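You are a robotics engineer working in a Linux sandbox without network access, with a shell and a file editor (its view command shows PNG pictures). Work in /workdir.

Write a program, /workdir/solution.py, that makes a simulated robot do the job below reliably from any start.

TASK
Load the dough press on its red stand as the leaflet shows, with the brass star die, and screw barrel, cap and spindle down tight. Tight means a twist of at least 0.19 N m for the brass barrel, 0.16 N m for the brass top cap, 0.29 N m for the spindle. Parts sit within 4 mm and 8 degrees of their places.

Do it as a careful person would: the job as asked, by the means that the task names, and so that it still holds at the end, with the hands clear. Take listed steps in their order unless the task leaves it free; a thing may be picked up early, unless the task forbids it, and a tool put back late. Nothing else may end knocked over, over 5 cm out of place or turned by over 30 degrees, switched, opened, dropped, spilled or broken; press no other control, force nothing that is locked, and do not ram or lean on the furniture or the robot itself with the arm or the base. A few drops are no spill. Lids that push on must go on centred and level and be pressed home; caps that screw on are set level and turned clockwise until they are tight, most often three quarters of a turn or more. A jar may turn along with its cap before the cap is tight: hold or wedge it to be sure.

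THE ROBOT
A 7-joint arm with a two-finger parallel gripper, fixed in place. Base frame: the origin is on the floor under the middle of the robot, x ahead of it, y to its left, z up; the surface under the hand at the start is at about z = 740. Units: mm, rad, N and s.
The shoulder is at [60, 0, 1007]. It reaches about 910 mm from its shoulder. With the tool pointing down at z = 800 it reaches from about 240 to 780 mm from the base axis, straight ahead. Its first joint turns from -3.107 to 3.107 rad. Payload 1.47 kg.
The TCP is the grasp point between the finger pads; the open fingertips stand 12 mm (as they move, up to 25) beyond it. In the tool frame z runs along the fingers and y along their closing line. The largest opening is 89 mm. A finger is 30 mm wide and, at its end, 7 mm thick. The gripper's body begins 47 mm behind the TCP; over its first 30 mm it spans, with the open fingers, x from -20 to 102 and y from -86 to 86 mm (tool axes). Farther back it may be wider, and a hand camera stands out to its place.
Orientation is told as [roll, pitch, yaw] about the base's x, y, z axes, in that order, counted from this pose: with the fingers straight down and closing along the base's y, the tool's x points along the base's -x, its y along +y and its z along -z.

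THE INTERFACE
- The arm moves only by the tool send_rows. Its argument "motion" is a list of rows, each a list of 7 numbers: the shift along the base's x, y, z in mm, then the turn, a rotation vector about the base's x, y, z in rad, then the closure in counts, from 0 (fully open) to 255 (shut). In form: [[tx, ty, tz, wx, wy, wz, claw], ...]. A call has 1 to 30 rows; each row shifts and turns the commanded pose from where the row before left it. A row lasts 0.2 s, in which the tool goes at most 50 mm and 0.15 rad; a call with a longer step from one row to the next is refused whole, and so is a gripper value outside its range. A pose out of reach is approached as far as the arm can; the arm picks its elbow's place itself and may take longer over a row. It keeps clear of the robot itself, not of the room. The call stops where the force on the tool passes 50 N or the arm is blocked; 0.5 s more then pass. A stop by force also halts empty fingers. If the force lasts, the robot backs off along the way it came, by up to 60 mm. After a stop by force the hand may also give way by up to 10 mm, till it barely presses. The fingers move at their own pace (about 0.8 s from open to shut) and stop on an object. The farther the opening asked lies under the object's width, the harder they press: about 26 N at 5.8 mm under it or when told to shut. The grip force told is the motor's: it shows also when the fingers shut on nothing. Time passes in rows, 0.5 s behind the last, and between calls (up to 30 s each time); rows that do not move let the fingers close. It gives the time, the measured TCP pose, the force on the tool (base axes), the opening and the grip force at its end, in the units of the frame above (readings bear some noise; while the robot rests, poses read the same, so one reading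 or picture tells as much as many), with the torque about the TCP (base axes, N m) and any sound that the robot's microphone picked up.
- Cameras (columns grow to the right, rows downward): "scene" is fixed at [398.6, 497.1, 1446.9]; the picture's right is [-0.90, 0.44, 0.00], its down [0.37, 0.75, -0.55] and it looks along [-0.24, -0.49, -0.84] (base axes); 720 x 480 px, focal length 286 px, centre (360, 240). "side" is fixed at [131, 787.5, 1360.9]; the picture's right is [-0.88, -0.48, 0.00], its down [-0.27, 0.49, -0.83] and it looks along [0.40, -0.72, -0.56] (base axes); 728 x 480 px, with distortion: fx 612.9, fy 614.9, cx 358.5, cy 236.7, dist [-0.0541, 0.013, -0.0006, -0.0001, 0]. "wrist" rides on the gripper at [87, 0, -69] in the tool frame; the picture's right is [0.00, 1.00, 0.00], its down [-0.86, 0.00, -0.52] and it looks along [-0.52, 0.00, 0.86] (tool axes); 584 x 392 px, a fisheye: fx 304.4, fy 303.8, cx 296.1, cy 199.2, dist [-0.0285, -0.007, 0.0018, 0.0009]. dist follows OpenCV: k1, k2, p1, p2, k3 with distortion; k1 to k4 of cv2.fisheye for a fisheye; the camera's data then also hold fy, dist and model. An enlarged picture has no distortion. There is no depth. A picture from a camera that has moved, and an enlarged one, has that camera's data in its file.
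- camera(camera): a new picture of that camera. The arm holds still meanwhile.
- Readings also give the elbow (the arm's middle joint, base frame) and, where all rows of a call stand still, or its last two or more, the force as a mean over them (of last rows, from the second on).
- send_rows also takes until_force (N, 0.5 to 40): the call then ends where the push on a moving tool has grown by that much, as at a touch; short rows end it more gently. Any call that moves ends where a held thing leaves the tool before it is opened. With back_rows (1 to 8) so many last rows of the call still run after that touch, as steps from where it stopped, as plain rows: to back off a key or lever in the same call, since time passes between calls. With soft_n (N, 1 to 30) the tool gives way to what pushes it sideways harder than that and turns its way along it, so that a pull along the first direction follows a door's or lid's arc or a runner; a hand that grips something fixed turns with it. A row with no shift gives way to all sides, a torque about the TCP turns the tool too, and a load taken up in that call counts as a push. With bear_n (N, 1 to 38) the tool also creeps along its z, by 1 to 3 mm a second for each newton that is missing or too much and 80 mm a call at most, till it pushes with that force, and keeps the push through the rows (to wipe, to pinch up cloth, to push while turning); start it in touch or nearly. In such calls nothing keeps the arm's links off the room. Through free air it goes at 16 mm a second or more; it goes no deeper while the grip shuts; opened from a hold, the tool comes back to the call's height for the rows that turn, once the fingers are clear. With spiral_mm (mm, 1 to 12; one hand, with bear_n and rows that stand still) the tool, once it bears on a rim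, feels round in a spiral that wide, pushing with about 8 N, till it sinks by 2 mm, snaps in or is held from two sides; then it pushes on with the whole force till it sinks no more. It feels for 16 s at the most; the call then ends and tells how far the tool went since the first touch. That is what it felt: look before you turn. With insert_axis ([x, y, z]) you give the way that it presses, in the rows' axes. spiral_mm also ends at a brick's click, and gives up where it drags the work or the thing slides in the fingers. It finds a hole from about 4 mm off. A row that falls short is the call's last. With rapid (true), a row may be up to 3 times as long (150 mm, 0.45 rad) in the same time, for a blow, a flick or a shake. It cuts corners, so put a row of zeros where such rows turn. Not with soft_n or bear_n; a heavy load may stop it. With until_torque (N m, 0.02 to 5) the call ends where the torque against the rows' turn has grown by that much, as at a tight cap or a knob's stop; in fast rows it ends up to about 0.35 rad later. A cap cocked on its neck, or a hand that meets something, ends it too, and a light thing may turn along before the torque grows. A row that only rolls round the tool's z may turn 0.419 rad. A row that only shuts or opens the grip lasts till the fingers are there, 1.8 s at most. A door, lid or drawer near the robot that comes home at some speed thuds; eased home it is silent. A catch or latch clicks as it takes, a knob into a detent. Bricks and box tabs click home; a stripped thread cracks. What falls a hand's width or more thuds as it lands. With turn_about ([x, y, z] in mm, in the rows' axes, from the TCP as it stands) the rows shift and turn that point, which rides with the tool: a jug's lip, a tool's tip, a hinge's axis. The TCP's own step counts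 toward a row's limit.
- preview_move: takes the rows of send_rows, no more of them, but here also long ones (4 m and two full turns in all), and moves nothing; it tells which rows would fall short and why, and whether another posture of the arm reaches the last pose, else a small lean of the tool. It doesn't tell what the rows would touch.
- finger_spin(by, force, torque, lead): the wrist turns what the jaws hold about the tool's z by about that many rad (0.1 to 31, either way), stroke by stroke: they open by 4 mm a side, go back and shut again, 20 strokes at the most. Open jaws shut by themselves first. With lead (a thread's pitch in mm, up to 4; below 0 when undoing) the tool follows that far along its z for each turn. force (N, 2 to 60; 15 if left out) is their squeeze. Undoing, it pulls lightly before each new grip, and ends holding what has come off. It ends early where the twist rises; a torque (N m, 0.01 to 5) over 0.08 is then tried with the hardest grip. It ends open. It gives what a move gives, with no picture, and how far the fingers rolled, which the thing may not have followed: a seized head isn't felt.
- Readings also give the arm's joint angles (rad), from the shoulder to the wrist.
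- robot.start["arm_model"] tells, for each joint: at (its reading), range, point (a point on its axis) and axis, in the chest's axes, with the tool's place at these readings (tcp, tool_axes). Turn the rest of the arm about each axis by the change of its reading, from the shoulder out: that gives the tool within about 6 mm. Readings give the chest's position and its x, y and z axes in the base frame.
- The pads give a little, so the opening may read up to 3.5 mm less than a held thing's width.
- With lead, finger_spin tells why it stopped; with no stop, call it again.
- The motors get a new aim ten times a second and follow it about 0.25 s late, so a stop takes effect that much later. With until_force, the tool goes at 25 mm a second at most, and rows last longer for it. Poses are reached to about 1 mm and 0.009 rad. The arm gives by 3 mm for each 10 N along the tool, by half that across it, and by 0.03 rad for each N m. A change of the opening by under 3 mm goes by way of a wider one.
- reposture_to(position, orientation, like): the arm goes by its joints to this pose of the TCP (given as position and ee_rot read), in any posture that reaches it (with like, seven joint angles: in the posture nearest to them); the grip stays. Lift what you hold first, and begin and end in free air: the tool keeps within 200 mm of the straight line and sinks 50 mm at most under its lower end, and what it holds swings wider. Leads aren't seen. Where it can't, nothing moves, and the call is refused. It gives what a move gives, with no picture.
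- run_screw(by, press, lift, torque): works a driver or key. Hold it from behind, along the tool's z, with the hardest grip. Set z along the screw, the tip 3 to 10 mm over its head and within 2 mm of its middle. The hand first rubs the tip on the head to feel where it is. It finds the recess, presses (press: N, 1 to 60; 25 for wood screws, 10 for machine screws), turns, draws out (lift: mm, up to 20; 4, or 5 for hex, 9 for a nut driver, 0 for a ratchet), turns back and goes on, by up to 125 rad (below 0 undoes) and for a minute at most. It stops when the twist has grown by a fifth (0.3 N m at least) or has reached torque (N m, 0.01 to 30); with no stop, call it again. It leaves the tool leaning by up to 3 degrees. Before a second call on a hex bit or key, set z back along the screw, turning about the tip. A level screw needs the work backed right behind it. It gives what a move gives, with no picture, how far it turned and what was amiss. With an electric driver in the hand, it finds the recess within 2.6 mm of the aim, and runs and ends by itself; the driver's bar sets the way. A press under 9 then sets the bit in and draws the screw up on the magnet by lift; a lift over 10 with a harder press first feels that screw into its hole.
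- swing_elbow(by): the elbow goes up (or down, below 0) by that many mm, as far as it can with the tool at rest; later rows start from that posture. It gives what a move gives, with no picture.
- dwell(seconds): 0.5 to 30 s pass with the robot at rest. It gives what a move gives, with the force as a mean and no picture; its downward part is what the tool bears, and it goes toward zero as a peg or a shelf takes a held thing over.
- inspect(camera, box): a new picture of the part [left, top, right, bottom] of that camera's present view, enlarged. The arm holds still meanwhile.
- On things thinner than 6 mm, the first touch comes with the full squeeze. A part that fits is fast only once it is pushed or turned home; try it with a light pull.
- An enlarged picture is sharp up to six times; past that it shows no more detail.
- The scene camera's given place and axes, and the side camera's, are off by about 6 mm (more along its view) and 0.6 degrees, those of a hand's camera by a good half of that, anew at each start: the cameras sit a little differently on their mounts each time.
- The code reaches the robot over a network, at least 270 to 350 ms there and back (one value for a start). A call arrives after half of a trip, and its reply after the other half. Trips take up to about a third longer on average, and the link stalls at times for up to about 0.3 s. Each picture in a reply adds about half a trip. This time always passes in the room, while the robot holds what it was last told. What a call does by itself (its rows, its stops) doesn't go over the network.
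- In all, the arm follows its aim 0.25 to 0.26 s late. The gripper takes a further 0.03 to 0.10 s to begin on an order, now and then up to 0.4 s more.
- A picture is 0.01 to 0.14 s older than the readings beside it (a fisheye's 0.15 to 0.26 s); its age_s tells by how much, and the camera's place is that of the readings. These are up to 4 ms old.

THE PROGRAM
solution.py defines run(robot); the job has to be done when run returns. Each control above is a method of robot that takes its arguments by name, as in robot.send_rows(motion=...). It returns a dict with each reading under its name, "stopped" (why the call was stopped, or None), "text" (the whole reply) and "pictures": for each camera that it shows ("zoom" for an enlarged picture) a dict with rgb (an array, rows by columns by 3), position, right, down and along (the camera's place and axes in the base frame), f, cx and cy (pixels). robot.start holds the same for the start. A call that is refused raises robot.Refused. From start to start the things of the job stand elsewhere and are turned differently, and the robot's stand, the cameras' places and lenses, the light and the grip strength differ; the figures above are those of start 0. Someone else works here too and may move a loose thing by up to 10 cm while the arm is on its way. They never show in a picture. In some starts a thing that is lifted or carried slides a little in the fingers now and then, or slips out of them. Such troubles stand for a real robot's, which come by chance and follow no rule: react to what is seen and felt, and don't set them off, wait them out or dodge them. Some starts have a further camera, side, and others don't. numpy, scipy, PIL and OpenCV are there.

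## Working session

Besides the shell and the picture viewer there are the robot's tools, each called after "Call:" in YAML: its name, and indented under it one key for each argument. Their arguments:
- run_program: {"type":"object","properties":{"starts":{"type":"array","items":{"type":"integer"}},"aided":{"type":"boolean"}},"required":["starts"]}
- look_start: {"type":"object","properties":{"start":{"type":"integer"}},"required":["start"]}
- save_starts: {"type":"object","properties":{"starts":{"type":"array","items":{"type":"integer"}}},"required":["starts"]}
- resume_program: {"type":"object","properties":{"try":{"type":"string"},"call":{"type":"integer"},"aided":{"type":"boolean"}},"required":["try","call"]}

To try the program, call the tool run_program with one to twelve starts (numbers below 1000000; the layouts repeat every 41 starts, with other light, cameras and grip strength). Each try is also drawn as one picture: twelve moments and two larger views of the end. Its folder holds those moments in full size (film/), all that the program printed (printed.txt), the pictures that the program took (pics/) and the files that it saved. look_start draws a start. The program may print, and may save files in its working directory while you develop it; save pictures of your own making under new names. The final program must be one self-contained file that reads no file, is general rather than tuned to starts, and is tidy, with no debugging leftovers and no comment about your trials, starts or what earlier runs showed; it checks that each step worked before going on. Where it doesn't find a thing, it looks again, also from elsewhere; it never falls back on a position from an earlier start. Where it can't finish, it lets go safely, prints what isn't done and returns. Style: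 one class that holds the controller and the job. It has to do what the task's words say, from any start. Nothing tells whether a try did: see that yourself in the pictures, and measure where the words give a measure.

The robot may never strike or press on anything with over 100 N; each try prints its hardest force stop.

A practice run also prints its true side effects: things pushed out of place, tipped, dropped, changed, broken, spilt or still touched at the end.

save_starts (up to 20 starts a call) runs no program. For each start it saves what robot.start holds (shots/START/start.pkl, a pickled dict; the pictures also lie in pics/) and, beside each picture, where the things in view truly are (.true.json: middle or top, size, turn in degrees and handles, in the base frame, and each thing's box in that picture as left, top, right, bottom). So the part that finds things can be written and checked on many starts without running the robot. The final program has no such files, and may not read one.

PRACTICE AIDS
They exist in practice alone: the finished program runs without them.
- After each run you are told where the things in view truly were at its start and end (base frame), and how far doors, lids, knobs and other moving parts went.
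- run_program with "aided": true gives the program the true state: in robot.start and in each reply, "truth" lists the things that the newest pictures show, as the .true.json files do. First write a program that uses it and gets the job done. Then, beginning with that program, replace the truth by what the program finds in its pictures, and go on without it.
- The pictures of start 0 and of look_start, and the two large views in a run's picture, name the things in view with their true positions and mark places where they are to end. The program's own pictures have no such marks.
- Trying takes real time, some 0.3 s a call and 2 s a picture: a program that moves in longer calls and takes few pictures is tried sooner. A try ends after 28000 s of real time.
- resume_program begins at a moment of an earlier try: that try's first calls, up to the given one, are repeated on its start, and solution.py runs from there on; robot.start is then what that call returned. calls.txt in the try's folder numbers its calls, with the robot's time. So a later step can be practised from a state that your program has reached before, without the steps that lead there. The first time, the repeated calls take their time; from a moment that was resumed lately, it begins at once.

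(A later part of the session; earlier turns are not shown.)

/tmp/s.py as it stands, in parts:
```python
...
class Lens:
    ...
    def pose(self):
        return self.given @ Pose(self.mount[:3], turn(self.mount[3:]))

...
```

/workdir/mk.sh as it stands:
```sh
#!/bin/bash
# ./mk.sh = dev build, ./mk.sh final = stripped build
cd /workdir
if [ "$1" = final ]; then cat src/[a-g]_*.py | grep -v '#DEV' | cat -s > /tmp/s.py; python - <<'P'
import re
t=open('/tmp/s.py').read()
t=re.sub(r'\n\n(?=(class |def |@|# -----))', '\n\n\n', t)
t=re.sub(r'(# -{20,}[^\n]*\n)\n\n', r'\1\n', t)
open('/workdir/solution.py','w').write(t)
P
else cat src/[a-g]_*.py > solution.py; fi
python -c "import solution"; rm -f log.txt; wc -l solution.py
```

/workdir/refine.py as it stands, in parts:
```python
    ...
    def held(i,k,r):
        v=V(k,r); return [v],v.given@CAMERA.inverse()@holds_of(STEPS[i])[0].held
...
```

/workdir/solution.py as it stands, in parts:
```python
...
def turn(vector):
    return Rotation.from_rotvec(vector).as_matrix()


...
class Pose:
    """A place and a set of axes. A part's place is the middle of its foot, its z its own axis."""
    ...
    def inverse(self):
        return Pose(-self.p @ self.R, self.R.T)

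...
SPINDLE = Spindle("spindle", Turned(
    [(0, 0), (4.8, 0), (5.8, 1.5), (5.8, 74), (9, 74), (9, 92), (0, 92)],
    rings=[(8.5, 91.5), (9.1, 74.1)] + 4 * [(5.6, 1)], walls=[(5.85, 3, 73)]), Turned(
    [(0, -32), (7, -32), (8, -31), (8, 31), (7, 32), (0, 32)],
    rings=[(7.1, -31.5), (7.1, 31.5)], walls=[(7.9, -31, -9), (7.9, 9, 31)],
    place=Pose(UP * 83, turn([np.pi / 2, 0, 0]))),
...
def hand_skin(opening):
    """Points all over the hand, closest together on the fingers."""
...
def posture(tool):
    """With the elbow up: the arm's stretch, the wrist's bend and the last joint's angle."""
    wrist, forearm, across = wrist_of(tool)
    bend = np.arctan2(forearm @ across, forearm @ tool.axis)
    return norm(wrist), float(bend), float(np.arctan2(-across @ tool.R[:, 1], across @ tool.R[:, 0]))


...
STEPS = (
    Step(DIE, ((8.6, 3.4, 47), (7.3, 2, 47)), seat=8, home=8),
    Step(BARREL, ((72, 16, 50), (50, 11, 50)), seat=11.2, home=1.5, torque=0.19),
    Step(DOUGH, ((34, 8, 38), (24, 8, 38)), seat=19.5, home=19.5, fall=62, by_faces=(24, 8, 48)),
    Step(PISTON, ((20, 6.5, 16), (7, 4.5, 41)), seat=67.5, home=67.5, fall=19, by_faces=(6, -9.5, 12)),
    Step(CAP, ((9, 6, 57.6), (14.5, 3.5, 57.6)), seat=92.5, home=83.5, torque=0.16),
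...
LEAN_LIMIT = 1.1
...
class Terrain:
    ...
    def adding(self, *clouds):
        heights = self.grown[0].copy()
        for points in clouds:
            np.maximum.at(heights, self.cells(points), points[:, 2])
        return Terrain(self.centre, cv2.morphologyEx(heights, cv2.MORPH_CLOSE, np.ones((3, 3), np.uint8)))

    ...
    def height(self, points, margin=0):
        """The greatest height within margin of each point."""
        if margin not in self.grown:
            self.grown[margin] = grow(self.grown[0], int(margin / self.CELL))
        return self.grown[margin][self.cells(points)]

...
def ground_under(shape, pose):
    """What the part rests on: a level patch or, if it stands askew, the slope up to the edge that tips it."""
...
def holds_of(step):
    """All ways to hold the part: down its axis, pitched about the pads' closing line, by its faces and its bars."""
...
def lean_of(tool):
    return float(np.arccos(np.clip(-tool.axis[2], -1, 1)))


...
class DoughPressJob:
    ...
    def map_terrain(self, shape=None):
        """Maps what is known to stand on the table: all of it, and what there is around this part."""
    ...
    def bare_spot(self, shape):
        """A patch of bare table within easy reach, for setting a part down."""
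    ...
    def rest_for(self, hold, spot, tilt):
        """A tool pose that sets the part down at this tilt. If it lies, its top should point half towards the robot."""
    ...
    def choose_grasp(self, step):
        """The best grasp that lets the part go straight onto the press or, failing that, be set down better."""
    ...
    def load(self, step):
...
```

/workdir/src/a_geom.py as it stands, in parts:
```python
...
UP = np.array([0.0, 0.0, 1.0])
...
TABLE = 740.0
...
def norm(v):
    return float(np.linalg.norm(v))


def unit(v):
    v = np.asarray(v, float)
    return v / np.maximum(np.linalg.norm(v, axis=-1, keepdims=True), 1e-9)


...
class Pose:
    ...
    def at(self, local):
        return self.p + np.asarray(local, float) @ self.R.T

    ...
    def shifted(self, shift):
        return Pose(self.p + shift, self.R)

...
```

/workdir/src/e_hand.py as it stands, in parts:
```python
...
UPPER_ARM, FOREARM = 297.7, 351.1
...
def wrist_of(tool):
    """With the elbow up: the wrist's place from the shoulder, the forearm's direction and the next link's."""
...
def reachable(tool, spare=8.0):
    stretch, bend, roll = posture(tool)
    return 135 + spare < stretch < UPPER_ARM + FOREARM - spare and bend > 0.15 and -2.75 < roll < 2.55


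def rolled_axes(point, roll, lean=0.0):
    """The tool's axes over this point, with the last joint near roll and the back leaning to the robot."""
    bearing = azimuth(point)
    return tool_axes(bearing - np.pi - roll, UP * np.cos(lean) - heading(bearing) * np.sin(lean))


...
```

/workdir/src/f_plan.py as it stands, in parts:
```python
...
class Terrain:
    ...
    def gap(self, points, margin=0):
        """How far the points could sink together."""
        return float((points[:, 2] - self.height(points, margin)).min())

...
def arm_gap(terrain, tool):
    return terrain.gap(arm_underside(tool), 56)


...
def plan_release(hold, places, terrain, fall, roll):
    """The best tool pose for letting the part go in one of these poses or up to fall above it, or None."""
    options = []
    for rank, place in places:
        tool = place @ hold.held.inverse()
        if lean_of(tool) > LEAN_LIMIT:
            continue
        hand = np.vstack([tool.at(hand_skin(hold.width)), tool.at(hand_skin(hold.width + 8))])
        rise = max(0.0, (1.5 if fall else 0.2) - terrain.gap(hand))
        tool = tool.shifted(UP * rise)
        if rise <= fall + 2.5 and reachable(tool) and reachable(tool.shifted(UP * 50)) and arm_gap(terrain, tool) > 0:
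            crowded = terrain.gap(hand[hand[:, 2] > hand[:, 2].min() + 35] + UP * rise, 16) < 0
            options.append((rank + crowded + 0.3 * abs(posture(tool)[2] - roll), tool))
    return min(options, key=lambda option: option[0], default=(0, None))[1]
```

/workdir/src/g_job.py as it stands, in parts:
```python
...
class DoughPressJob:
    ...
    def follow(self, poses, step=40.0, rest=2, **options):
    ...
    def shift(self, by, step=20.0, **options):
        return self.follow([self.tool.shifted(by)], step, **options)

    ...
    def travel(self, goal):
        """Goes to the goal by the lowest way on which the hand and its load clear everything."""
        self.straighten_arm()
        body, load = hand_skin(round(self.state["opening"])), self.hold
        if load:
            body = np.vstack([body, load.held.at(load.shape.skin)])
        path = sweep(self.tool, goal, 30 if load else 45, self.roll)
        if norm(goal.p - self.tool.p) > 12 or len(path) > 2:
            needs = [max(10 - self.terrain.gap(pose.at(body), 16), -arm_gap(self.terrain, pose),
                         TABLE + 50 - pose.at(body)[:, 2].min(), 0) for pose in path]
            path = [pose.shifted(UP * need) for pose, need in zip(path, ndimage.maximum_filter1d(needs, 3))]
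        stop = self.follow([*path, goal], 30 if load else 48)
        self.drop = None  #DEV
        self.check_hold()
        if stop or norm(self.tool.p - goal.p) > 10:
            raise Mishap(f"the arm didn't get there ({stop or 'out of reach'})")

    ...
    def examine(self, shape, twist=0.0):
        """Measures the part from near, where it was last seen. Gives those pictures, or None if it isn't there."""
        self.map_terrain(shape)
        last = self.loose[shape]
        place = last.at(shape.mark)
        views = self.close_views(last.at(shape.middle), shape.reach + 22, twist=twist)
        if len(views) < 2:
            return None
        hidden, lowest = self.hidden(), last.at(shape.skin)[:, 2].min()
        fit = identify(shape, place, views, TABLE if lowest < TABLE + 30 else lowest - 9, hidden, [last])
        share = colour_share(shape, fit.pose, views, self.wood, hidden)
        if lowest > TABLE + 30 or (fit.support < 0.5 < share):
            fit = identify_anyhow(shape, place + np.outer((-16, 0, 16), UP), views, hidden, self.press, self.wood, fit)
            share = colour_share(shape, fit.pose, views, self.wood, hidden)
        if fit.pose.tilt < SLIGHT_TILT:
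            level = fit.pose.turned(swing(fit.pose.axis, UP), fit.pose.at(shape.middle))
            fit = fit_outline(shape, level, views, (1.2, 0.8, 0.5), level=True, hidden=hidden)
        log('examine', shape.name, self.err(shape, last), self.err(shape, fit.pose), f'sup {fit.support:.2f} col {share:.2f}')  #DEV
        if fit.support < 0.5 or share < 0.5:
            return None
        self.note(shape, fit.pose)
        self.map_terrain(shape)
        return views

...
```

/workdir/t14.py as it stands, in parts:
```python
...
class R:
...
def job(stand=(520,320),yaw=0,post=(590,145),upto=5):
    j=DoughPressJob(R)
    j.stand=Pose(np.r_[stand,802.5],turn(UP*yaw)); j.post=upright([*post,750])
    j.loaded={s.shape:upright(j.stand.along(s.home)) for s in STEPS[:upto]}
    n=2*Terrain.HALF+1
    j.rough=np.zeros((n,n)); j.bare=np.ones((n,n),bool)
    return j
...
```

```bash
cd /workdir; cat src/c_view.py src/d_find.py
```

```text
# ---------------------------------------------------------------- pictures

MOUNT_SPREAD = np.array([4.0, 4.0, 4.0, 0.007, 0.007, 0.007])


class Lens:
    """A camera's place and optics. mount is the hand camera's measured offset, kept up to date."""

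    def __init__(self, picture, mount=None):
        self.given = Pose(np.array(picture["position"], float),
                          np.array([picture[key] for key in ("right", "down", "along")], float).T)
        self.mount = np.zeros(6) if mount is None else mount
        self.focal = np.array([picture["f"], picture.get("fy", picture["f"])], float)
        self.centre = np.array([picture["cx"], picture["cy"]], float)
        self.model, self.dist = picture.get("model"), picture.get("dist")
        self.size = np.array(picture["rgb"].shape[1::-1])

    @property
    def pose(self):
        return self.given @ Pose(self.mount[:3], turn(self.mount[3:]))

    def pixel(self, local):
        x, y, z = np.moveaxis(local, -1, 0)
        k = self.dist
        if self.model == "fisheye":
            off = np.hypot(x, y) + 1e-9
            t = np.arctan2(off, z)
            scale = t * (1 + k[0] * t ** 2 + k[1] * t ** 4 + k[2] * t ** 6 + k[3] * t ** 8) / off
            scale = np.where(t < 1.3, scale, 1e3 / off)
        else:
            scale = 1 / np.maximum(z, 1e-3)
            if self.model:
                r2 = np.minimum((x * x + y * y) * scale ** 2, 2.0)
                scale = scale * (1 + k[0] * r2 + k[1] * r2 ** 2)
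        return self.centre + self.focal * np.stack([x * scale, y * scale], -1)

    def project(self, points):
        return self.pixel(self.pose.local(points))

    def shows(self, pixels, margin=2):
        return np.all((pixels >= margin) & (pixels <= self.size - 1 - margin), axis=-1)

    def scale(self, point):
        """Pixels to the mm at this point."""
        probe = point + unit(np.cross(point - self.given.p, self.given.R[:, 1]))
        return norm(self.project(probe) - self.project(point))


def sample(image, pixels):
    """The image at these pixels, which come as rows by columns by 2."""
    pixels = np.clip(pixels, -9, 9999).astype(np.float32)
    return cv2.remap(image, pixels[..., 0], pixels[..., 1], cv2.INTER_LINEAR, borderMode=cv2.BORDER_REPLICATE)


def ramp(values, start, end):
    return np.clip((values - start) / (end - start), 0, 1).astype(np.float32)


def grow(image, cells):
    return cv2.dilate(image, cv2.getStructuringElement(cv2.MORPH_ELLIPSE, (2 * cells + 1,) * 2))


def hue_of(tone):
    """How far red exceeds green, and green exceeds blue."""
    return np.stack([tone[..., 2] / 1.5, tone[..., 1] - tone[..., 2] / 3], -1)


class View(Lens):
    """A picture as a tone of lightness, yellowness and redness, so that a change of colour outweighs a shadow."""
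    BINS = 8

    def __init__(self, picture, mount=None, blur=1.2):
        super().__init__(picture, mount)
        self.rgb = picture["rgb"]  #DEV
        smooth = cv2.GaussianBlur(picture["rgb"].astype(np.float32), (0, 0), blur)
        red, green, blue = cv2.split(np.log(smooth + 20))
        self.tone = np.dstack([(red + green + blue) / 3, (red + green) / 2 - blue, 1.5 * (red - green)])

    def edge_maps(self, low, high, step):
        """For each direction, how surely an edge runs that way nearby, in every step-th pixel from low to high."""
        cols, rows = (np.clip(np.arange(a, b), 0, size - 1) for a, b, size in zip(low, high, self.size))
        tone = self.tone[np.ix_(rows, cols)]
        if step > 1:
            tone = cv2.GaussianBlur(tone, (0, 0), 0.4 * step)[::step, ::step]
        gx, gy = (cv2.Sobel(tone, cv2.CV_32F, *order) / 8 for order in ((1, 0), (0, 1)))
        xx, xy, yy = (gx * gx).sum(2), (gx * gy).sum(2), (gy * gy).sum(2)
        strength = np.sqrt(np.hypot(xx - yy, 2 * xy))
        direction = np.arctan2(2 * xy, xx - yy) / 2
        here, across = np.dstack(np.indices(strength.shape)[::-1]), np.dstack([np.cos(direction), np.sin(direction)])
        crest = (strength >= sample(strength, here + across)) & (strength >= sample(strength, here - across))
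        sure = ramp(strength, 0.01, 0.05) * crest
        maps = []
        for k in range(self.BINS):
            own = sure * ramp(np.abs(wrap(2 * direction - 2 * np.pi * k / self.BINS)), 1.12, 0.42)
            maps.append(np.max([own, 0.92 * grow(own, 1), 0.68 * grow(own, 2)], axis=0))
        return maps

    def outline(self, shape, pose, spacing, hidden=None):
        """The shape's edge points in this view: in its own frame, in pixels, and their normals."""
        points, tangents = shape.outline(pose, self.pose.p, spacing)
        keep = self.shows(self.project(pose.at(points)))
        if hidden:
            keep &= ~hidden(pose.at(points), self.pose.p)
        points, tangents = points[keep], tangents[keep]
        pixels = self.project(pose.at(points))
        run = unit(self.project(pose.at(points + 0.2 * tangents)) - pixels)
        return points, pixels, np.c_[run[:, 1], -run[:, 0]]

    def nearest_edges(self, pixels, normals, reach):
        """How far along each normal the likeliest edge lies, and how sure that edge is."""
        steps = np.arange(-np.ceil(reach) - 1, np.ceil(reach) + 1.1, 0.5)
        line = pixels[:, None] + normals[:, None] * steps[:, None]
        beside = 1.5 * normals[:, None, ::-1] * [1, -1]
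        before, on, after = (sample(self.tone, line + side * beside) for side in (-1, 0, 1))
        slope = np.linalg.norm(np.gradient(before + on + after, axis=1), axis=2) * 2 / 3
        drift = np.linalg.norm(after - before, axis=2) / 3
        inner = slope[:, 1:-1]
        crest = (inner >= slope[:, :-2]) & (inner > slope[:, 2:]) & (inner > 1.8 * drift[:, 1:-1])
        merit = crest * inner / (inner + 0.04) * np.exp(-(steps[1:-1] / reach) ** 2)
        rows, best = np.arange(len(pixels)), merit.argmax(1) + 1
        left, top, right = (slope[rows, best + k] for k in (-1, 0, 1))
        offset = steps[best] + 0.25 * np.clip((right - left) / np.maximum(2 * top - left - right, 1e-9), -1, 1)
        sure = np.clip((top - 0.006) / 0.014, 0, 1) * crest[rows, best - 1]
        return offset, sure


@dataclass
class Fit:
    """A measured pose, with the share of its outline that the pictures bear out, and that outline's length."""
    pose: Pose
    support: float = 0.0
    length: float = 0.0

    @property
    def merit(self):
        return (self.support - 0.25) * np.sqrt(self.length)


def fit_outline(shape, pose, views, reaches=(3, 2, 1.2, 0.8, 0.5), level=False, hidden=None, ties=(), mount=None):
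    """Moves the pose till the shape's outline lies on the edges in all views.

    With level, the shape's axis stays as it is. Ties (height on the axis, place, direction, play) keep a
    point of the shape near a place in one direction. With mount, the hand camera's offset is fitted too.
    """
    spread = np.r_[[30.0] * 3, [1e-5 if level else 0.5] * 2, 0.5, MOUNT_SPREAD]
    unknowns = 6 if mount is None else 12
    for reach in reaches:
        rows, misses, weights, limits, agreed, lengths = [], [], [], [], [], []
        centre = pose.at(shape.middle)
        for view in views:
            scale = view.scale(centre)
            points, pixels, normals = view.outline(shape, pose, 1.5, hidden)
            if len(points) < 8:
                return Fit(pose)
            offset, sure = view.nearest_edges(pixels, normals, max(reach * scale, 2.0))
            camera, world = view.pose, pose.at(points)
            local = camera.local(world)
            pull = np.stack([((view.pixel(local + d) - pixels) * normals).sum(1) for d in np.eye(3) * 0.05], 1) * 20
            push = pull @ camera.R.T
            rows.append(np.c_[push, np.cross(world - centre, push), -pull, -np.cross(local, pull)][:, :unknowns])
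            misses.append(offset)
            weights.append(sure)
            limits.append(np.full(len(offset), max(0.4 * reach * scale, 0.7)))
            agreed.append(np.mean(sure * (np.abs(offset) < max(0.5 * scale, 1.4))))
            lengths.append(1.5 * len(points))
        for height, place, direction, play in ties:
            rows.append(np.r_[direction, np.cross(pose.along(height) - centre, direction)][None] / play)
            misses.append([(place - pose.along(height)) @ direction / play])
            weights.append([25.0])
            limits.append([4.0])
        jacobian, miss, weight, limit = np.vstack(rows), *map(np.concatenate, (misses, weights, limits))
        prior = np.zeros(unknowns) if mount is None else np.r_[np.zeros(6), -mount]
        stiffness = np.diag(25 / spread[:unknowns] ** 2)
        change = np.zeros(unknowns)
        for _ in range(4):
            trust = weight / (1 + ((miss - jacobian @ change) / limit) ** 2)
            weighted = jacobian.T * trust
            change = np.linalg.solve(weighted @ jacobian + stiffness, weighted @ miss + stiffness @ prior)
        rotation = turn(change[3:6])
        pose = Pose(centre + change[:3] + rotation @ (pose.p - centre), rotation @ pose.R)
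        if mount is not None:
            mount += change[6:]
    return Fit(pose, float(np.mean(sorted(agreed)[len(views) // 3:])), float(np.mean(lengths)))


def search_outline(shape, guesses, views, span, rises=(0,), keep=3, hidden=None, others=()):
    """Slides each guessed pose sideways by up to span and up by rises; gives the best matching poses.

    The edges of the others, given as (shape, pose), don't count.
    """
    shifts = np.vstack([ground_grid([0, 0], span, 1) + UP * rise for rise in rises])
    centre = np.mean([guess.at(shape.middle) for guess in guesses], axis=0)
    scores = np.zeros((len(guesses), *shifts.shape[:2]), np.float32)
    for view in views:
        scale = view.scale(centre)
        step = max(1, int(round(0.8 * scale)))
        slides = (view.project(centre + shifts) - view.project(centre)) / step
        half = int(np.abs(slides).max()) + 1
        outlines = [view.outline(shape, guess, 3.5, hidden)[1:] for guess in guesses]
        shown = np.vstack([pixels for pixels, _ in outlines]).astype(int)
        if not len(shown):
            continue
        low = shown.min(0) - (half + 4) * step
        maps = view.edge_maps(low, shown.max(0) + (half + 5) * step, step)
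        for other in others:
            for pixel in (view.outline(*other, 1.0)[1] - low) / step:
                for layer in maps:
                    cv2.circle(layer, np.round(pixel).astype(int), 2, 0, -1)
        for score, (pixels, normals) in zip(scores, outlines):
            bins = np.round(np.arctan2(normals[:, 1], normals[:, 0]) * view.BINS / np.pi).astype(int) % view.BINS
            votes = np.zeros((2 * half + 1,) * 2, np.float32)
            for (col, row), k in zip(np.round((pixels - low) / step).astype(int), bins):
                votes += maps[k][row - half:row + half + 1, col - half:col + half + 1]
            score += (sample(votes, slides + half) - 0.2 * len(bins)) / np.sqrt(len(bins) + 1)
    scores = scores.reshape(len(guesses), -1)
    return [guesses[k].shifted(shifts.reshape(-1, 3)[scores[k].argmax()]) for k in np.argsort(-scores.max(1))[:keep]]


# ---------------------------------------------------------------- finding things in wide pictures

PLATE_TOP = TABLE + 62
PLATE = np.array([36.0, 60.0])
SLIGHT_TILT = 0.05


def on_plane(view, image, grid, height, outside=0.0):
    """The image laid out on the level plane at this height."""
    pixels = view.project(grid + UP * height)
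    flat = sample(image, pixels)
    flat[~view.shows(pixels)] = outside
    return flat


def peaks(score, grid, apart, least):
    """The places where the score has a summit, the highest first, as (score, place)."""
    size = 2 * int(apart / (grid[1, 0, 0] - grid[0, 0, 0])) + 1
    rows, cols = np.nonzero((score >= ndimage.maximum_filter(score, size)) & (score > least))
    found = []
    for k in np.argsort(-score[rows, cols]):
        place = grid[rows[k], cols[k]]
        if all(norm(place - other) > apart for _, other in found):
            found.append((float(score[rows[k], cols[k]]), place))
    return found


def redness(view):
    red, yellow = cv2.split(hue_of(view.tone))
    return ramp(red - 0.8 * np.maximum(yellow, 0), 0.15, 0.35)


def wood_hue(views):
    return np.median(np.vstack([hue_of(view.tone[::8, ::8]).reshape(-1, 2) for view in views]), axis=0)


def colour_map(view, colour, wood):
    """How far each pixel has this colour. Hues count from the table's, which takes out the colour cast."""
    red, yellow = cv2.split(hue_of(view.tone) - wood)
    light = view.tone[..., 0] - np.median(view.tone[::8, ::8, 0])
    if colour == "gold":
        return ramp(yellow - 0.5 * red, 0.15, 0.3) * ramp(yellow, 0.1, 0.25)
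    if colour == "yellow":
        return ramp(yellow - 1.5 * red, 0.45, 0.6) * ramp(yellow, 0.42, 0.55)
    if colour == "white":
        return ramp(np.hypot(red + 0.18, (yellow + 0.24) * 0.7), 0.14, 0.08) * ramp(light, -0.8, -0.5)
    return ramp(0.8 * red - yellow, 0.06, 0.11) * ramp(np.abs(red - 0.04), 0.19, 0.12) * ramp(light, -0.05, -0.25)


def neck_scores(view, grid):
    """For each place, how much it looks like a ring on a red plate."""
    cell = grid[1, 0, 0] - grid[0, 0, 0]
    off = np.linalg.norm(ground_grid([0, 0], cell * (40 // cell), cell), axis=2)

    def mean(image, where):
        return cv2.filter2D(image, -1, (where / where.sum()).astype(np.float32))

    red = redness(view)
    plate, top = on_plane(view, red, grid, PLATE_TOP), on_plane(view, red, grid, PLATE_TOP + NECK.height, 1.0)
    around, ring, inside = mean(plate, np.abs(off - 35) < 4), mean(top, np.abs(off - 22.3) < 2.6), mean(top, off < 14)
    return around * (1 - ring) * (0.6 + 0.4 * inside)


def plate_scores(view, place, yaws):
    """For each yaw, how well the red patch round this place matches the stand's top plate."""
    local = ground_grid([0, 0], 78, 2)
    red = on_plane(view, redness(view), local + place * [1, 1, 0], PLATE_TOP)
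    scores = []
    for yaw in yaws:
        beyond = (np.abs(local @ turn(UP * yaw))[..., :2] - PLATE).max(2)
        inside = (beyond < -2) & (np.linalg.norm(local, axis=2) > 31)
        scores.append(red[inside].mean() - 0.6 * red[(beyond > 3) & (beyond < 14)].mean())
    return np.array(scores)


def stand_candidates(views):
    """Where the stand may be, the likeliest first, as (score, place of the neck's foot)."""
    grid = ground_grid([200, 0], 780, 3)
    found = []
    for view in views:
        for score, place in peaks(neck_scores(view, grid), grid, 50, 0.15)[:6]:
            found.append((score * plate_scores(view, place, np.arange(24) * np.pi / 24).max(), place + UP * PLATE_TOP))
    merged = []
    for _, place in sorted(found, key=lambda entry: -entry[0]):
        if all(norm(place - other) > 40 for _, other in merged):
            merged.append((sum(score for score, other in found if norm(place - other) < 40), place))
    return sorted(merged, key=lambda entry: -entry[0])


def locate_neck(place, views, mount):
    """Fits the neck's place and the hand camera's offset together, from each view's own sighting."""
    sightings = []
    for view in views:
        guesses = [upright(place + unit(place - view.pose.p) * farther) for farther in range(-18, 19, 3)]
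        fits = [fit_outline(NECK, guess, [view], (1.5, 1, 0.6, 0.5), level=True)
                for guess in search_outline(NECK, guesses, [view], 18, keep=4)]
        fit = max(fits, key=lambda fit: fit.support)
        sightings.append((view.pose.local(fit.pose.along(NECK.height)), fit.support ** 4))

    def misses(values):
        mount[:] = values[3:]
        seen = []
        for view, (sighted, weight) in zip(views, sightings):
            top = view.pose.local(values[:3] + UP * NECK.height)
            seen += [*(weight * np.cross(unit(top), sighted) / 0.2), weight * (norm(top) - norm(sighted)) / 3]
        return np.r_[seen, (values[2] - PLATE_TOP) / 3, mount / MOUNT_SPREAD]

    values = least_squares(misses, np.r_[place, mount], x_scale=np.r_[1, 1, 1, MOUNT_SPREAD], loss="soft_l1").x
    mount[:] = values[3:]
    return fit_outline(NECK, upright(values[:3]), views, (1, 0.6, 0.5, 0.5), level=True, mount=mount)


def views_of(shape, centre, views):
    """The views that show most of a part at this place."""
    return [view for view in views if view.shows(view.project(centre), 0.3 * shape.reach * view.scale(centre))]


def identify(shape, place, views, floor, hidden=None, known=()):
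    """The pose near place that best explains the views, among the known ones and the ways the part may rest."""
    guesses = shape.resting_poses(place, floor, shape.stable + shape.askew)
    ranked = search_outline(shape, guesses, views, 18, range(-1, 13, 2), None, hidden)
    guesses = [*known, *ranked[:5]]
    if known:
        guesses += [next(guess for guess in ranked if abs(guess.tilt - tilt) < 0.01) for tilt in shape.stable]
    return max((fit_outline(shape, guess, views, hidden=hidden) for guess in guesses), key=lambda fit: fit.merit)


def identify_anyhow(shape, places, views, hidden, others, wood, to_beat):
    """The best pose near these places at any tilt, for a part that has fallen onto or against the others."""
    poses, fits, rises = shape.resting_poses(UP, TABLE, np.linspace(0, np.pi, 13)), [to_beat], range(-8, 9, 2)
    for place in places:
        guesses = [pose.shifted(place - pose.at(shape.mark)) for pose in poses]
        guesses = search_outline(shape, guesses, views, 24, rises, 6, hidden, others)
        if len(shape.bodies) > 1:
            guesses = [guess.turned(guess.axis * roll, guess.p) for guess, roll in product(guesses, YAWS[:12])]
            guesses = search_outline(shape, guesses, views, 10, rises, 6, hidden, others)
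        fits += [fit_outline(shape, guess, views, hidden=hidden) for guess in guesses]
    return max(fits, key=lambda fit: fit.merit * colour_share(shape, fit.pose, views, wood, hidden) ** 2)


def fit_held(shape, thought, height, tool, view, hidden):
    """The part's pose in the fingers. It may have slid between the pads, and pitched about their closing line.

    One picture tells its distance poorly, so a slide across the fingers is believed only where it clearly shows.
    """
    pinch, (sideways, closing, _) = thought.along(height), tool.R.T
    between = [(h, thought.along(h), closing, 0.7) for h in (0, shape.height)]

    def best(pitches, slides, ties, keep):
        guesses = [thought.turned(closing * pitch, pinch).shifted(sideways * slide - UP * sunk)
                   for pitch, slide, sunk in product(pitches, slides, (0, 5, 10, 15))]
        guesses = [thought] + search_outline(shape, guesses, [view], 4, range(-3, 4), keep, hidden)
        fits = [fit_outline(shape, guess, [view], (2, 1.2, 0.8, 0.5), hidden=hidden, ties=ties) for guess in guesses]
        return max(fits, key=lambda fit: fit.support - 0.005 * norm(fit.pose.along(height) - pinch)
                   - 0.3 * angle_between(fit.pose.axis, thought.axis))

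    ties = between + [(height, pinch, sideways, 1.0)]
    fit = best(np.linspace(-0.6, 0.6, 25), [0], ties, 6)
    log(f'held tied {fit.support:.2f} {np.degrees(angle_between(fit.pose.axis, thought.axis)):.1f}', end=' ')  #DEV
    if fit.support < (0.7 if norm(fit.pose.along(height) - pinch) < 2 else 0.88):
        slid = best(np.linspace(-0.6, 0.6, 17), range(-15, 16, 5), between, 10)
        log(f'slid {slid.support:.2f} {np.degrees(angle_between(slid.pose.axis, thought.axis)):.1f} {(slid.pose.along(height) - pinch) @ sideways:.1f}', end=' ')  #DEV
        if slid.support > fit.support + (0.06 if abs((slid.pose.along(height) - pinch) @ sideways) > 2 else 0.15):
            return slid
    if angle_between(fit.pose.axis, thought.axis) < SLIGHT_TILT:
        guess = fit.pose.turned(swing(fit.pose.axis, thought.axis), fit.pose.along(height))
        level = fit_outline(shape, guess, [view], (1.2, 0.8, 0.5), level=True, hidden=hidden, ties=ties[2:])
        log(f'level {level.support:.2f}', end=' ')  #DEV
        if level.support > fit.support - 0.04:
            return level
    return fit


def colour_share(shape, pose, views, wood, hidden=None):
    """How much of the part that can be seen has its colour, in the view with the least glare."""
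    shares = [0.0]
    for view in views:
        points = pose.at(shape.mark + 0.85 * (shape.coloured - shape.mark))
        points = points[~hidden(points, view.pose.p)] if hidden else points
        if len(points):
            shares.append(float(sample(colour_map(view, shape.colour, wood), view.project(points)[None]).mean()))
    return max(shares)


def colour_spots(shape, views, wood, grid, floors, known):
    """Places on these floors with the part's colour, the best first, leaving out what the known things explain."""
    maps = [colour_map(view, shape.colour, wood) for view in views]
    for view, image in zip(views, maps):
        for points in known:
            pixels = view.project(points)
            if view.shows(pixels).any():
                cv2.fillConvexPoly(image, cv2.convexHull(pixels.astype(np.int32)), 0)
    spread = 0.45 * np.linalg.norm(shape.coloured - shape.mark, axis=1).max() / (grid[1, 0, 0] - grid[0, 0, 0])
    spots, poses = [], shape.resting_poses(UP, 0, shape.stable)
    for height in {5 * round((floor + pose.at(shape.mark)[2]) / 5 + 1) for floor, pose in product(floors, poses)}:
        layers = np.array([on_plane(view, image, grid, height, np.nan) for view, image in zip(views, maps)])
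        seen, layers = np.isfinite(layers).sum(0), np.nan_to_num(layers)
        agreed = (layers.max(0) * layers.sum(0) / np.maximum(seen, 1) * (seen > 1)).astype(np.float32)
        score = cv2.GaussianBlur(agreed, (0, 0), spread) - 0.9 * cv2.GaussianBlur(agreed, (0, 0), 2.2 * spread)
        spots += [(value, place + UP * height) for value, place in peaks(score, grid, 20, 0.03)]
    places = []
    for _, place in sorted(spots, key=lambda spot: -spot[0]):
        if all(norm((place - other)[:2]) > 18 for other in places):
            places.append(place)
    return places


def best_sighting(shape, views, wood, spots):
    """The pose that suits the part best in outline and colour, from the spots (place, floor), or None."""
    best, best_merit = None, 0.0
    for place, floor in spots:
        near = views_of(shape, place, views)
        if len(near) > 1:
            fit = identify(shape, place, near, floor)
            share = colour_share(shape, fit.pose, near, wood)
            if fit.support > 0.45 and share > 0.4 and fit.merit * share > best_merit:
                best, best_merit = fit.pose, fit.merit * share
                if fit.support * share > 0.7:
                    break
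    return best


def table_maps(views, grid, wood):
    """For each place on the table: how strong an edge most views show there, and whether they show bare wood."""
    strips = []
    for strip in np.array_split(grid, 16):
        flats = np.array([on_plane(view, view.tone, strip, TABLE + 5, np.nan) for view in views])
        edges = np.sqrt(sum((slope ** 2).sum(3) for slope in np.gradient(flats, axis=(1, 2))))
        layers = np.stack([edges, np.linalg.norm(hue_of(flats) - wood, axis=3)], -1)
        strips.append(np.ma.median(np.ma.masked_invalid(layers), axis=0).filled(9.0))
    edge, tint = cv2.split(np.vstack(strips))
    rough = ramp(edge / (grid[1, 0, 0] - grid[0, 0, 0]), 0.03, 0.06)
    return rough, (cv2.blur(rough, (5, 5)) < 0.15) & (cv2.blur(tint, (5, 5)) < 0.17)
```

```bash
cd /workdir; cp -r src src_bak_3; python - <<'P'
import re
def sub(f,a,b,n=1):
    t=open(f).read(); assert t.count(a)==n,(f,a,t.count(a)); open(f,'w').write(t.replace(a,b))
g='src/g_job.py'; e='src/e_hand.py'; f='src/f_plan.py'
sub(g,"        if fit.support < 0.5 or share < 0.5:\n","        if fit.support < 0.5 or share < (0.35 if fit.support > 0.75 else 0.5):\n")
sub(e,'''def rolled_axes(point''','''def drawn_in(tool):
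    """The pose moved level towards the shoulder, as far as it takes for the arm to reach it."""
    for _ in range(3):
        wrist = wrist_of(tool)[0]
        tool = tool.shifted(-unit(wrist * [1, 1, 0]) * max(norm(wrist) + 7 - UPPER_ARM - FOREARM, 0))
    return tool


def rolled_axes(point''')
sub(g,'''        if norm(goal.p - self.tool.p) > 12 or len(path) > 2:
            needs = [max(10 - self.terrain.gap(pose.at(body), 16), -arm_gap(self.terrain, pose),
                         TABLE + 50 - pose.at(body)[:, 2].min(), 0) for pose in path]
            path = [pose.shifted(UP * need) for pose, need in zip(path, ndimage.maximum_filter1d(needs, 3))]
''','''        for _ in range(3 if norm(goal.p - self.tool.p) > 12 or len(path) > 2 else 0):
            needs = [max(10 - self.terrain.gap(pose.at(body), 16), -arm_gap(self.terrain, pose),
                         TABLE + 50 - pose.at(body)[:, 2].min(), 0) for pose in path]
            path = [drawn_in(pose.shifted(UP * need)) for pose, need in zip(path, ndimage.maximum_filter1d(needs, 3))]
''')
sub(g,'''        return self.follow([self.tool.shifted(by)], step, **options)''','''        return self.follow([drawn_in(self.tool.shifted(by))], step, **options)''')
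P
grep -n "self.shift(" src/g_job.py; cat t19.py; ls runs/045_start460 | head -30; ./lg.sh 045 460 | tail -40
```

```text
113:        self.shift(UP * max(1110 - self.tool.p[2], 0), 45)
455:        self.shift(-self.tool.axis * hold.standoff)
593:        self.shift(UP * standoff)
680:        self.shift(-self.tool.axis * 40)
690:        self.shift(UP * max(TABLE + 260 - self.tool.p[2], 0), 45)
import json,cv2,numpy as np,time,solution as S
from solution import *
from t14 import job
np.set_printoptions(suppress=True,precision=2)
d='runs/043_start431/pics/'
mount=np.array([-1.50605, 0.98085, -1.64292, -0.00288, -0.00122, -0.00532])
def V(n,blur=.8):
    p=json.load(open(d+f'{n:03}_zoom.json')); p['rgb']=cv2.imread(d+f'{n:03}_zoom.png')[...,::-1].copy(); return View(p,mount,blur)
views=[V(n) for n in (278,284,290,298)]
j=job((519.9,320.55)); j.wood=wood_hue(views); j.views=lambda *a:views; j.truth={}; S.log=print
t=time.time(); j.search_propped(SPINDLE,np.array([560,230,750.])); print(time.time()-t)
p=j.loose[SPINDLE]; print(p.at(SPINDLE.middle),p.R)
ims=[]
for v in views:
    im=v.rgb[...,::-1].copy()
    for x in v.outline(SPINDLE,p,1.0)[1]: cv2.circle(im,np.round(x).astype(int),1,(0,255,0),-1)
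    c=v.project(p.at(SPINDLE.middle)).astype(int); im=cv2.copyMakeBorder(im,200,200,200,200,0)[c[1]:c[1]+400,c[0]:c[0]+400]; ims.append(im)
cv2.imwrite('v/o.png',np.hstack(ims))
j.map_terrain(SPINDLE); t=time.time(); h,tool,op=j.choose_grasp(STEPS[5]); print(h.width,h.height,tool.p,tool.R,op,time.time()-t)
calls.txt
film
film.png
held_001.pkl
held_002.pkl
held_003.pkl
held_004.pkl
held_005.pkl
held_006.pkl
held_007.pkl
log.txt
pics
printed.txt
solution.py
stuck_009.pkl
stuck_010.pkl
stuck_011.pkl
table_000.pkl
table_008.pkl
=== /workdir/runs/045_start460
  wind 1.43 26 15 18 .05 04 .06 41 51 S0.26 49 S0.34 36 34 30 08 23 14 22 13 .10 03 16 53 S0.34 37 37 33 17 27 15 20 18 23 02 08 .12 47 S0.25 52 S0.34 50 S0.24 45 S0.20 40 38

held tied 0.94 0.4 level 0.95 -> [-0.42 -0.17 4.02] 0.0 [0.2 0.5 -0.0 t0/0]
  wind 1.41 64 S0.52

INJECT spindle 0.57 781.5
examine spindle [1.7 -1.6 0.4 t87/87] sup 0.68 col 0.80
grasp hold 1.20 lean 0.07 open 36 via 1.53 crowd 0.0 risk 0.00 [594.98 0.91 -0.35]
pregrasp [2.3 -1.1 1.5 t87/87] 0.54 [1.8 -1.6 0.3 t87/87] 0.68
set down spindle 1.53 lean 0.06 [431.72 0.66 -2.28] [324.42 400.13 0. ]
examine spindle [0.0 -0.1 -0.8 t88/87] sup 0.62 col 0.79
grasp hold 1.11 lean 0.74 open 78 via 0 crowd 0.0 risk 0.00 [365.8 0.66 2.41]
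STOP stopped in row 9: the held thing left the tool 969.3 [584.0, 124.2, 899.9] [-0.1, -0.7, 0.1]
MISHAP the spindle slipped out 969.3
examine spindle [4.0 6.7 4.3 t10/0] sup 0.26 col 0.73
INJECT spindle 0.59 1049.9
propped [[571.675738659861, 326.4208186417771, 755.0], [556.675738659861, 260.4208186417771, 755.0], [568.675738659861, 302.4208186417771, 830.0]] 0.61 [-1.6 -0.2 -3.1 t9
MISHAP the fingers can't get at the spindle 1241.2
MISHAP the fingers can't get at the spindle 1276.7
```

```bash
cd /workdir; python - <<'P'
import re
def sub(f,a,b,n=1):
    t=open(f).read(); assert t.count(a)==n,(f,a,t.count(a)); open(f,'w').write(t.replace(a,b))
g='src/g_job.py'; e='src/e_hand.py'; f='src/f_plan.py'
sub(f,'''        if rise <= fall + 2.5 and reachable(tool) and reachable(tool.shifted(UP * 50)) and arm_gap(terrain, tool) > 0:
''','''        way = (tool, tool.shifted(UP * 50), tool.shifted(-tool.axis * hold.standoff))
        if rise <= fall + 2.5 and all(map(reachable, way)) and arm_gap(terrain, tool) > 0:
''')
P
./mk.sh; tail -30 runs/045_start460/log.txt | cut -c1-250; ls runs/045_start460/pics | tail -12
```

```text
1765 solution.py
grasp hold 1.20 lean 0.07 open 36 via 1.53 crowd 0.0 risk 0.00 [594.98   0.91  -0.35]
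pregrasp [2.3 -1.1 1.5 t87/87] 0.54 [1.8 -1.6 0.3 t87/87] 0.68
gripped 11.4 [ 0.   -0.27  1.3 ] [0.3, 0.3, 0.0] [ 0.2   0.95  0.2   1.22 -0.22  0.92 -0.27]
held tied 0.76 0.9 level 0.70 -> [-0.66  0.02 -0.27] 0.9 [-0.1 -0.4 0.5 t88/89]
set down spindle 1.53 lean 0.06 [431.72   0.66  -2.28] [324.42 400.13   0.  ]
set on short 1.8 [-112.64   80.26  -54.17] True [0.2, 0.2, -0.2] 11.4
examine spindle [-0.2 0.4 1.6 t88/87] [0.0 -0.1 -0.8 t88/87] sup 0.62 col 0.79
grasp hold 1.11 lean 0.74 open 78 via 0 crowd 0.0 risk 0.00 [365.8    0.66   2.41]
pregrasp [-0.0 -0.1 -0.1 t88/87] 0.75 [0.1 -0.1 -0.7 t88/87] 0.73
gripped 63.9 [ 0.32 -0.38 -0.28] [0.1, 0.5, -0.3] [ 0.98  0.36  0.21  2.33 -1.51  0.73  2.51]
STOP stopped in row 9: the held thing left the tool; the commanded pose is now the measured one 969.3 [584.0, 124.2, 899.9] [-0.1, -0.7, 0.1]
MISHAP the spindle slipped out 969.3
examine spindle [1.0 2.2 39.7 t0/0] [4.0 6.7 4.3 t10/0] sup 0.26 col 0.73
examine spindle [1.1 -0.5 -0.4 t1/0] [0.3 -0.6 -0.3 t0/0] sup 0.78 col 0.72
grasp hold 0.00 lean 0.00 open 78 via None crowd 0.0 risk 0.00 [485.28   0.87  -0.48]
pregrasp [0.7 -0.3 0.3 t0/0] 0.86 [0.3 -0.6 -0.3 t0/0] 0.82
gripped 63.8 [-0.13  0.2  -0.17] [0.4, 0.2, 0.5] [ 0.28  0.42 -0.04  1.86  0.02  0.86 -0.49]
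INJECT spindle 0.59 1049.9
MISHAP the spindle slipped out 1054.7
TRUTH {'brass star die': ([520.0, 321.0, 816.0], None, -9.0), 'dough roll': ([520.0, 321.0, 846.0], None, 21.0), 'white piston': ([521.0, 320.0, 883.0], None, 135.0), 'brass barrel': ([520.0, 320.0, 851.0], None, -24.0), 'brass top cap': ([520.0, 320
on press spindle [ 0.68 -1.83  7.29] tilt 1.5 sup 0.26 col 0.00 [-33.9 27.3 192.7 t1/87]
TRUTH {'brass star die': ([520.0, 321.0, 816.0], None, -9.0), 'dough roll': ([520.0, 321.0, 846.0], None, 21.0), 'white piston': ([521.0, 320.0, 883.0], None, 135.0), 'brass barrel': ([520.0, 320.0, 851.0], None, -24.0), 'brass top cap': ([520.0, 320
on press spindle [-1.7   1.52 -1.17] tilt 2.2 sup 0.17 col 0.00 [-36.3 30.7 184.2 t2/87]
examine spindle [-34.3 29.4 184.2 t0/87] [-38.8 68.7 139.7 t91/87] sup 0.32 col 0.07
propped [[571.675738659861, 326.4208186417771, 755.0], [556.675738659861, 260.4208186417771, 755.0], [568.675738659861, 302.4208186417771, 830.0]] 0.61 [-1.6 -0.2 -3.1 t91/87]
examine spindle [-1.6 -0.2 -3.1 t91/87] [-2.7 1.2 5.5 t101/87] sup 0.70 col 0.83
MISHAP the fingers can't get at the spindle 1241.2
examine spindle [-2.7 1.2 5.5 t101/87] [-8.9 72.0 4.9 t95/87] sup 0.76 col 0.82
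MISHAP the fingers can't get at the spindle 1276.7
examine spindle [-8.9 72.0 4.9 t95/87] [-1.0 -0.5 1.3 t81/87] sup 0.85 col 0.89
473_zoom.json
473_zoom.png
475_zoom.json
475_zoom.png
479_zoom.json
479_zoom.png
481_zoom.json
481_zoom.png
484_zoom.json
484_zoom.png
486_zoom.json
486_zoom.png
```

```bash
cd /workdir; python - <<'P'
import cv2,numpy as np
ims=[cv2.imread(f'runs/045_start460/pics/{n}_zoom.png') for n in (473,475,479,481,484,486)]
ims=[cv2.resize(i,(500,int(500*i.shape[0]/i.shape[1])))[:480] for i in ims]
ims=[cv2.copyMakeBorder(i,0,480-i.shape[0],0,0,0) for i in ims]
cv2.imwrite('v/o.png',np.vstack([np.hstack(ims[:3]),np.hstack(ims[3:])]))
P
```

```text
(no output)
```

View /workdir/v/o.png

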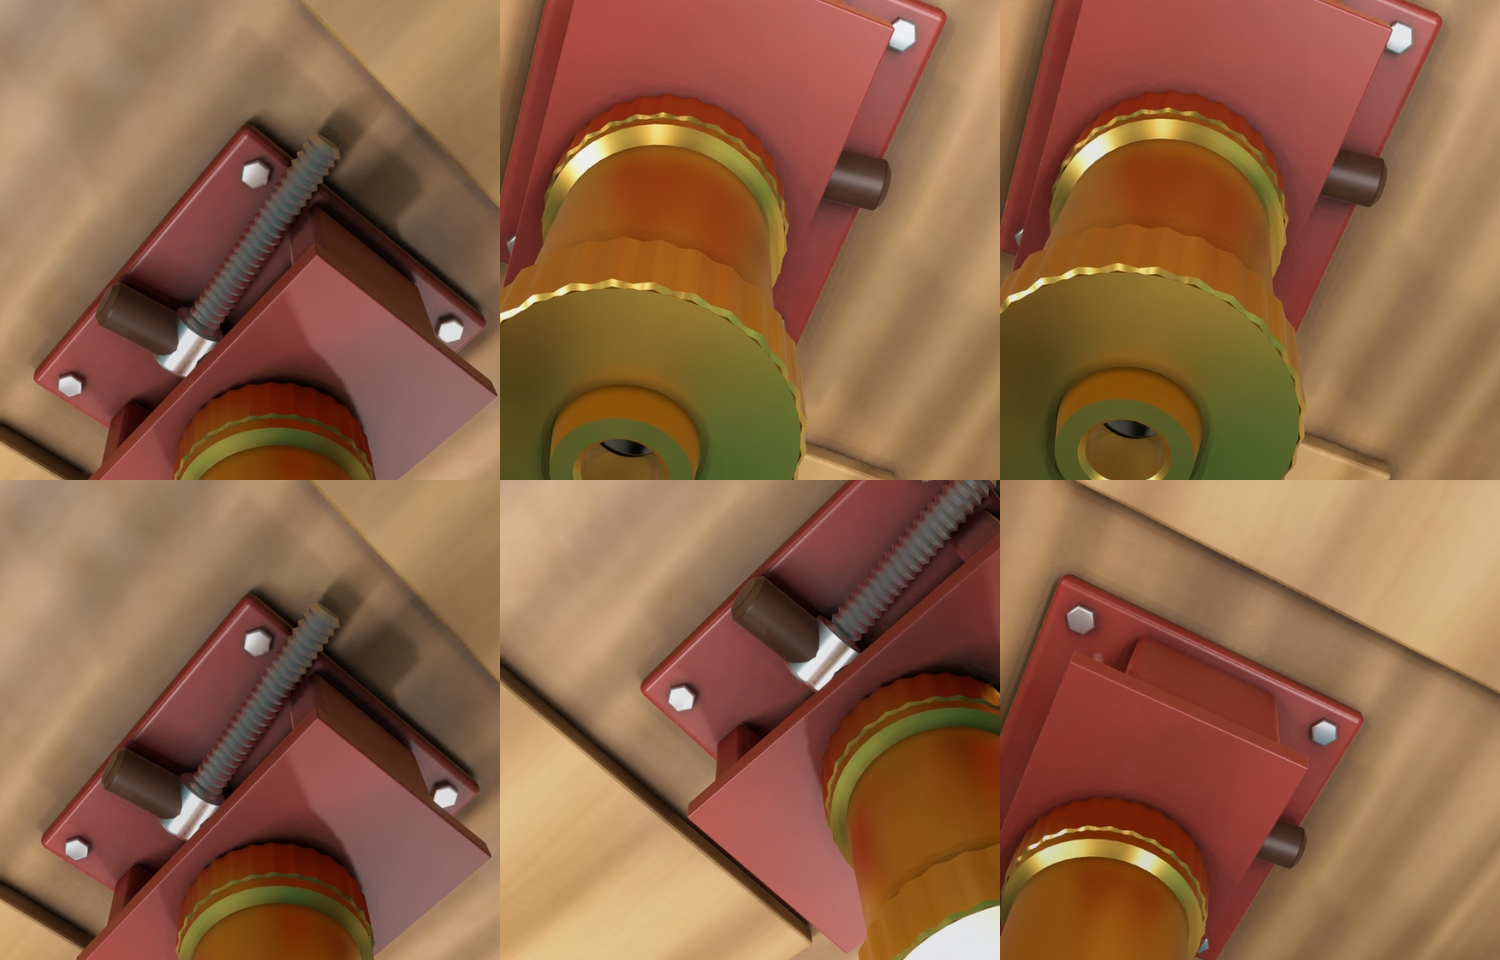

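```bash
cd /workdir; cat > t21.py <<'P'
import pickle,numpy as np,solution as S,time
from solution import *
from t14 import job
np.set_printoptions(suppress=True,precision=2)
S.log=print
for n in (9,10,11):
    d=pickle.load(open(f'runs/045_start460/stuck_{n:03}.pkl','rb'))
    j=job(d['stand'][0][:2],post=d['post'][:2]); j.stand=Pose(*d['stand']); j.rough=d['rough'].astype(float); j.bare=d['bare']
    p=Pose(*d['loose']['spindle']); print(p.at(SPINDLE.middle),p.axis,p.R[:,1], j.stand.p)
    for name,pose in (('seen',p),('true',None)):
        if pose is None:
            if n!=11: continue
            ax=unit(p.axis*[1,1,0])*np.cos(.05)+UP*np.sin(.05); y=unit(np.cross(UP,ax)); R=np.c_[np.cross(y,ax),y,ax]
            pose=Pose(np.array([555,291,756.])-ax*46,R)
        j.loose[SPINDLE]=pose; j.map_terrain(SPINDLE); t=time.time()
        try:
            h,tool,op=j.choose_grasp(STEPS[5]); print(name,h.width,h.height,tool.p,tool.axis,op,time.time()-t)
        except Mishap as m: print(name,m)
step=STEPS[5]; shape=SPINDLE
around=j.around.adding(ground_under(shape,pose)); spot=j.bare_spot(shape)
res=[]
for yaw in (0,np.pi):
  part=pose@Pose(np.zeros(3),turn(UP*yaw))
  for hold in holds_of(step):
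    tool=part@hold.held.inverse()
    if lean_of(tool)<LEAN_LIMIT:
        back=tool.shifted(-tool.axis*hold.standoff); op=hold.width+7
        sw=np.vstack([tool.at(hand_skin(op)),tool.at(hand_skin(hold.width)),back.at(hand_skin(op))])
        gaps=sw[:,2]-around.height(sw,2); k=gaps.argmin()
        res.append((gaps[k],hold,tool,sw[k]))
for g,hold,tool,w in sorted(res,key=lambda r:-r[0])[:14]:
    print(f'{g:.1f}',hold.width,f'{hold.cost:.2f} lean {lean_of(tool):.2f}',tool.p,tool.axis,reachable(tool),reachable(tool.shifted(-tool.axis*hold.standoff)),np.array(posture(tool)),f'{arm_gap(around,tool):.0f}',w.round(),j.rest_for(hold,spot,1.53) is not None)
P
python t21.py
```

```text
[552.34 292.22 761.47] [-0.04  0.98 -0.19] [-0.99 -0.07 -0.15] [520.42 320.13 801.91]
seen the fingers can't get at the spindle
[546.06 363.02 760.93] [ 0.16 -0.98 -0.08] [0.99 0.16 0.02] [520.42 320.13 801.91]
seen the fingers can't get at the spindle
[553.97 290.48 757.29] [-0.08  0.99  0.15] [-0.98 -0.11  0.18] [520.42 320.13 801.91]
seen the fingers can't get at the spindle
true the fingers can't get at the spindle
-5.4 16 2.80 lean 0.74 [586.68 345.08 773.71] [ 0.05 -0.67 -0.74] False False [656.16   1.82  -2.43] 143 [575. 341. 743.] False
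-5.4 16 2.80 lean 0.74 [586.68 345.08 773.71] [ 0.05 -0.67 -0.74] False False [656.16   1.82  -2.43] 143 [575. 341. 743.] False
-6.4 16 2.80 lean 0.84 [589.15 314.97 772.2 ] [-0.06  0.74 -0.67] True True [506.49   0.88   2.52] 116 [577. 320. 741.] False
-6.4 16 2.80 lean 0.84 [589.15 314.97 772.2 ] [-0.06  0.74 -0.67] True True [506.49   0.88   2.52] 116 [577. 320. 741.] False
-7.0 16 2.80 lean 0.54 [592.35 339.42 773.93] [-0.22 -0.46 -0.86] False False [674.33   1.85  -2.51] 61 [601. 344. 740.] False
-7.0 16 2.80 lean 0.54 [592.35 339.42 773.93] [-0.22 -0.46 -0.86] False False [674.33   1.85  -2.51] 61 [601. 344. 740.] False
-8.0 16 2.80 lean 0.62 [593.83 321.43 773.03] [-0.3   0.5  -0.81] False False [569.92   1.13   2.96] 142 [603. 322. 739.] False
-8.0 16 2.80 lean 0.62 [593.83 321.43 773.03] [-0.3   0.5  -0.81] False False [569.92   1.13   2.96] 142 [603. 322. 739.] False
-8.2 16 2.50 lean 0.87 [584.66 315.14 771.71] [-0.32  0.69 -0.65] False False [557.89   1.19   2.68] 114 [596. 314. 739.] False
-8.2 16 2.50 lean 0.87 [584.66 315.14 771.71] [-0.32  0.69 -0.65] False False [557.89   1.19   2.68] 114 [596. 314. 739.] False
-9.3 16 2.80 lean 1.00 [586.38 348.69 769.46] [ 0.07 -0.84 -0.54] False False [696.33   1.98  -2.41] 141 [578. 347. 739.] False
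-9.3 16 2.80 lean 1.00 [586.38 348.69 769.46] [ 0.07 -0.84 -0.54] False False [696.33   1.98  -2.41] 141 [578. 347. 739.] False
-9.4 16 2.80 lean 0.77 [592.04 343.29 771.25] [-0.2  -0.67 -0.72] False False [712.61   1.99  -2.43] 53 [601. 339. 738.] False
-9.4 16 2.80 lean 0.77 [592.04 343.29 771.25] [-0.2  -0.67 -0.72] False False [712.61   1.99  -2.43] 53 [601. 339. 738.] False
```

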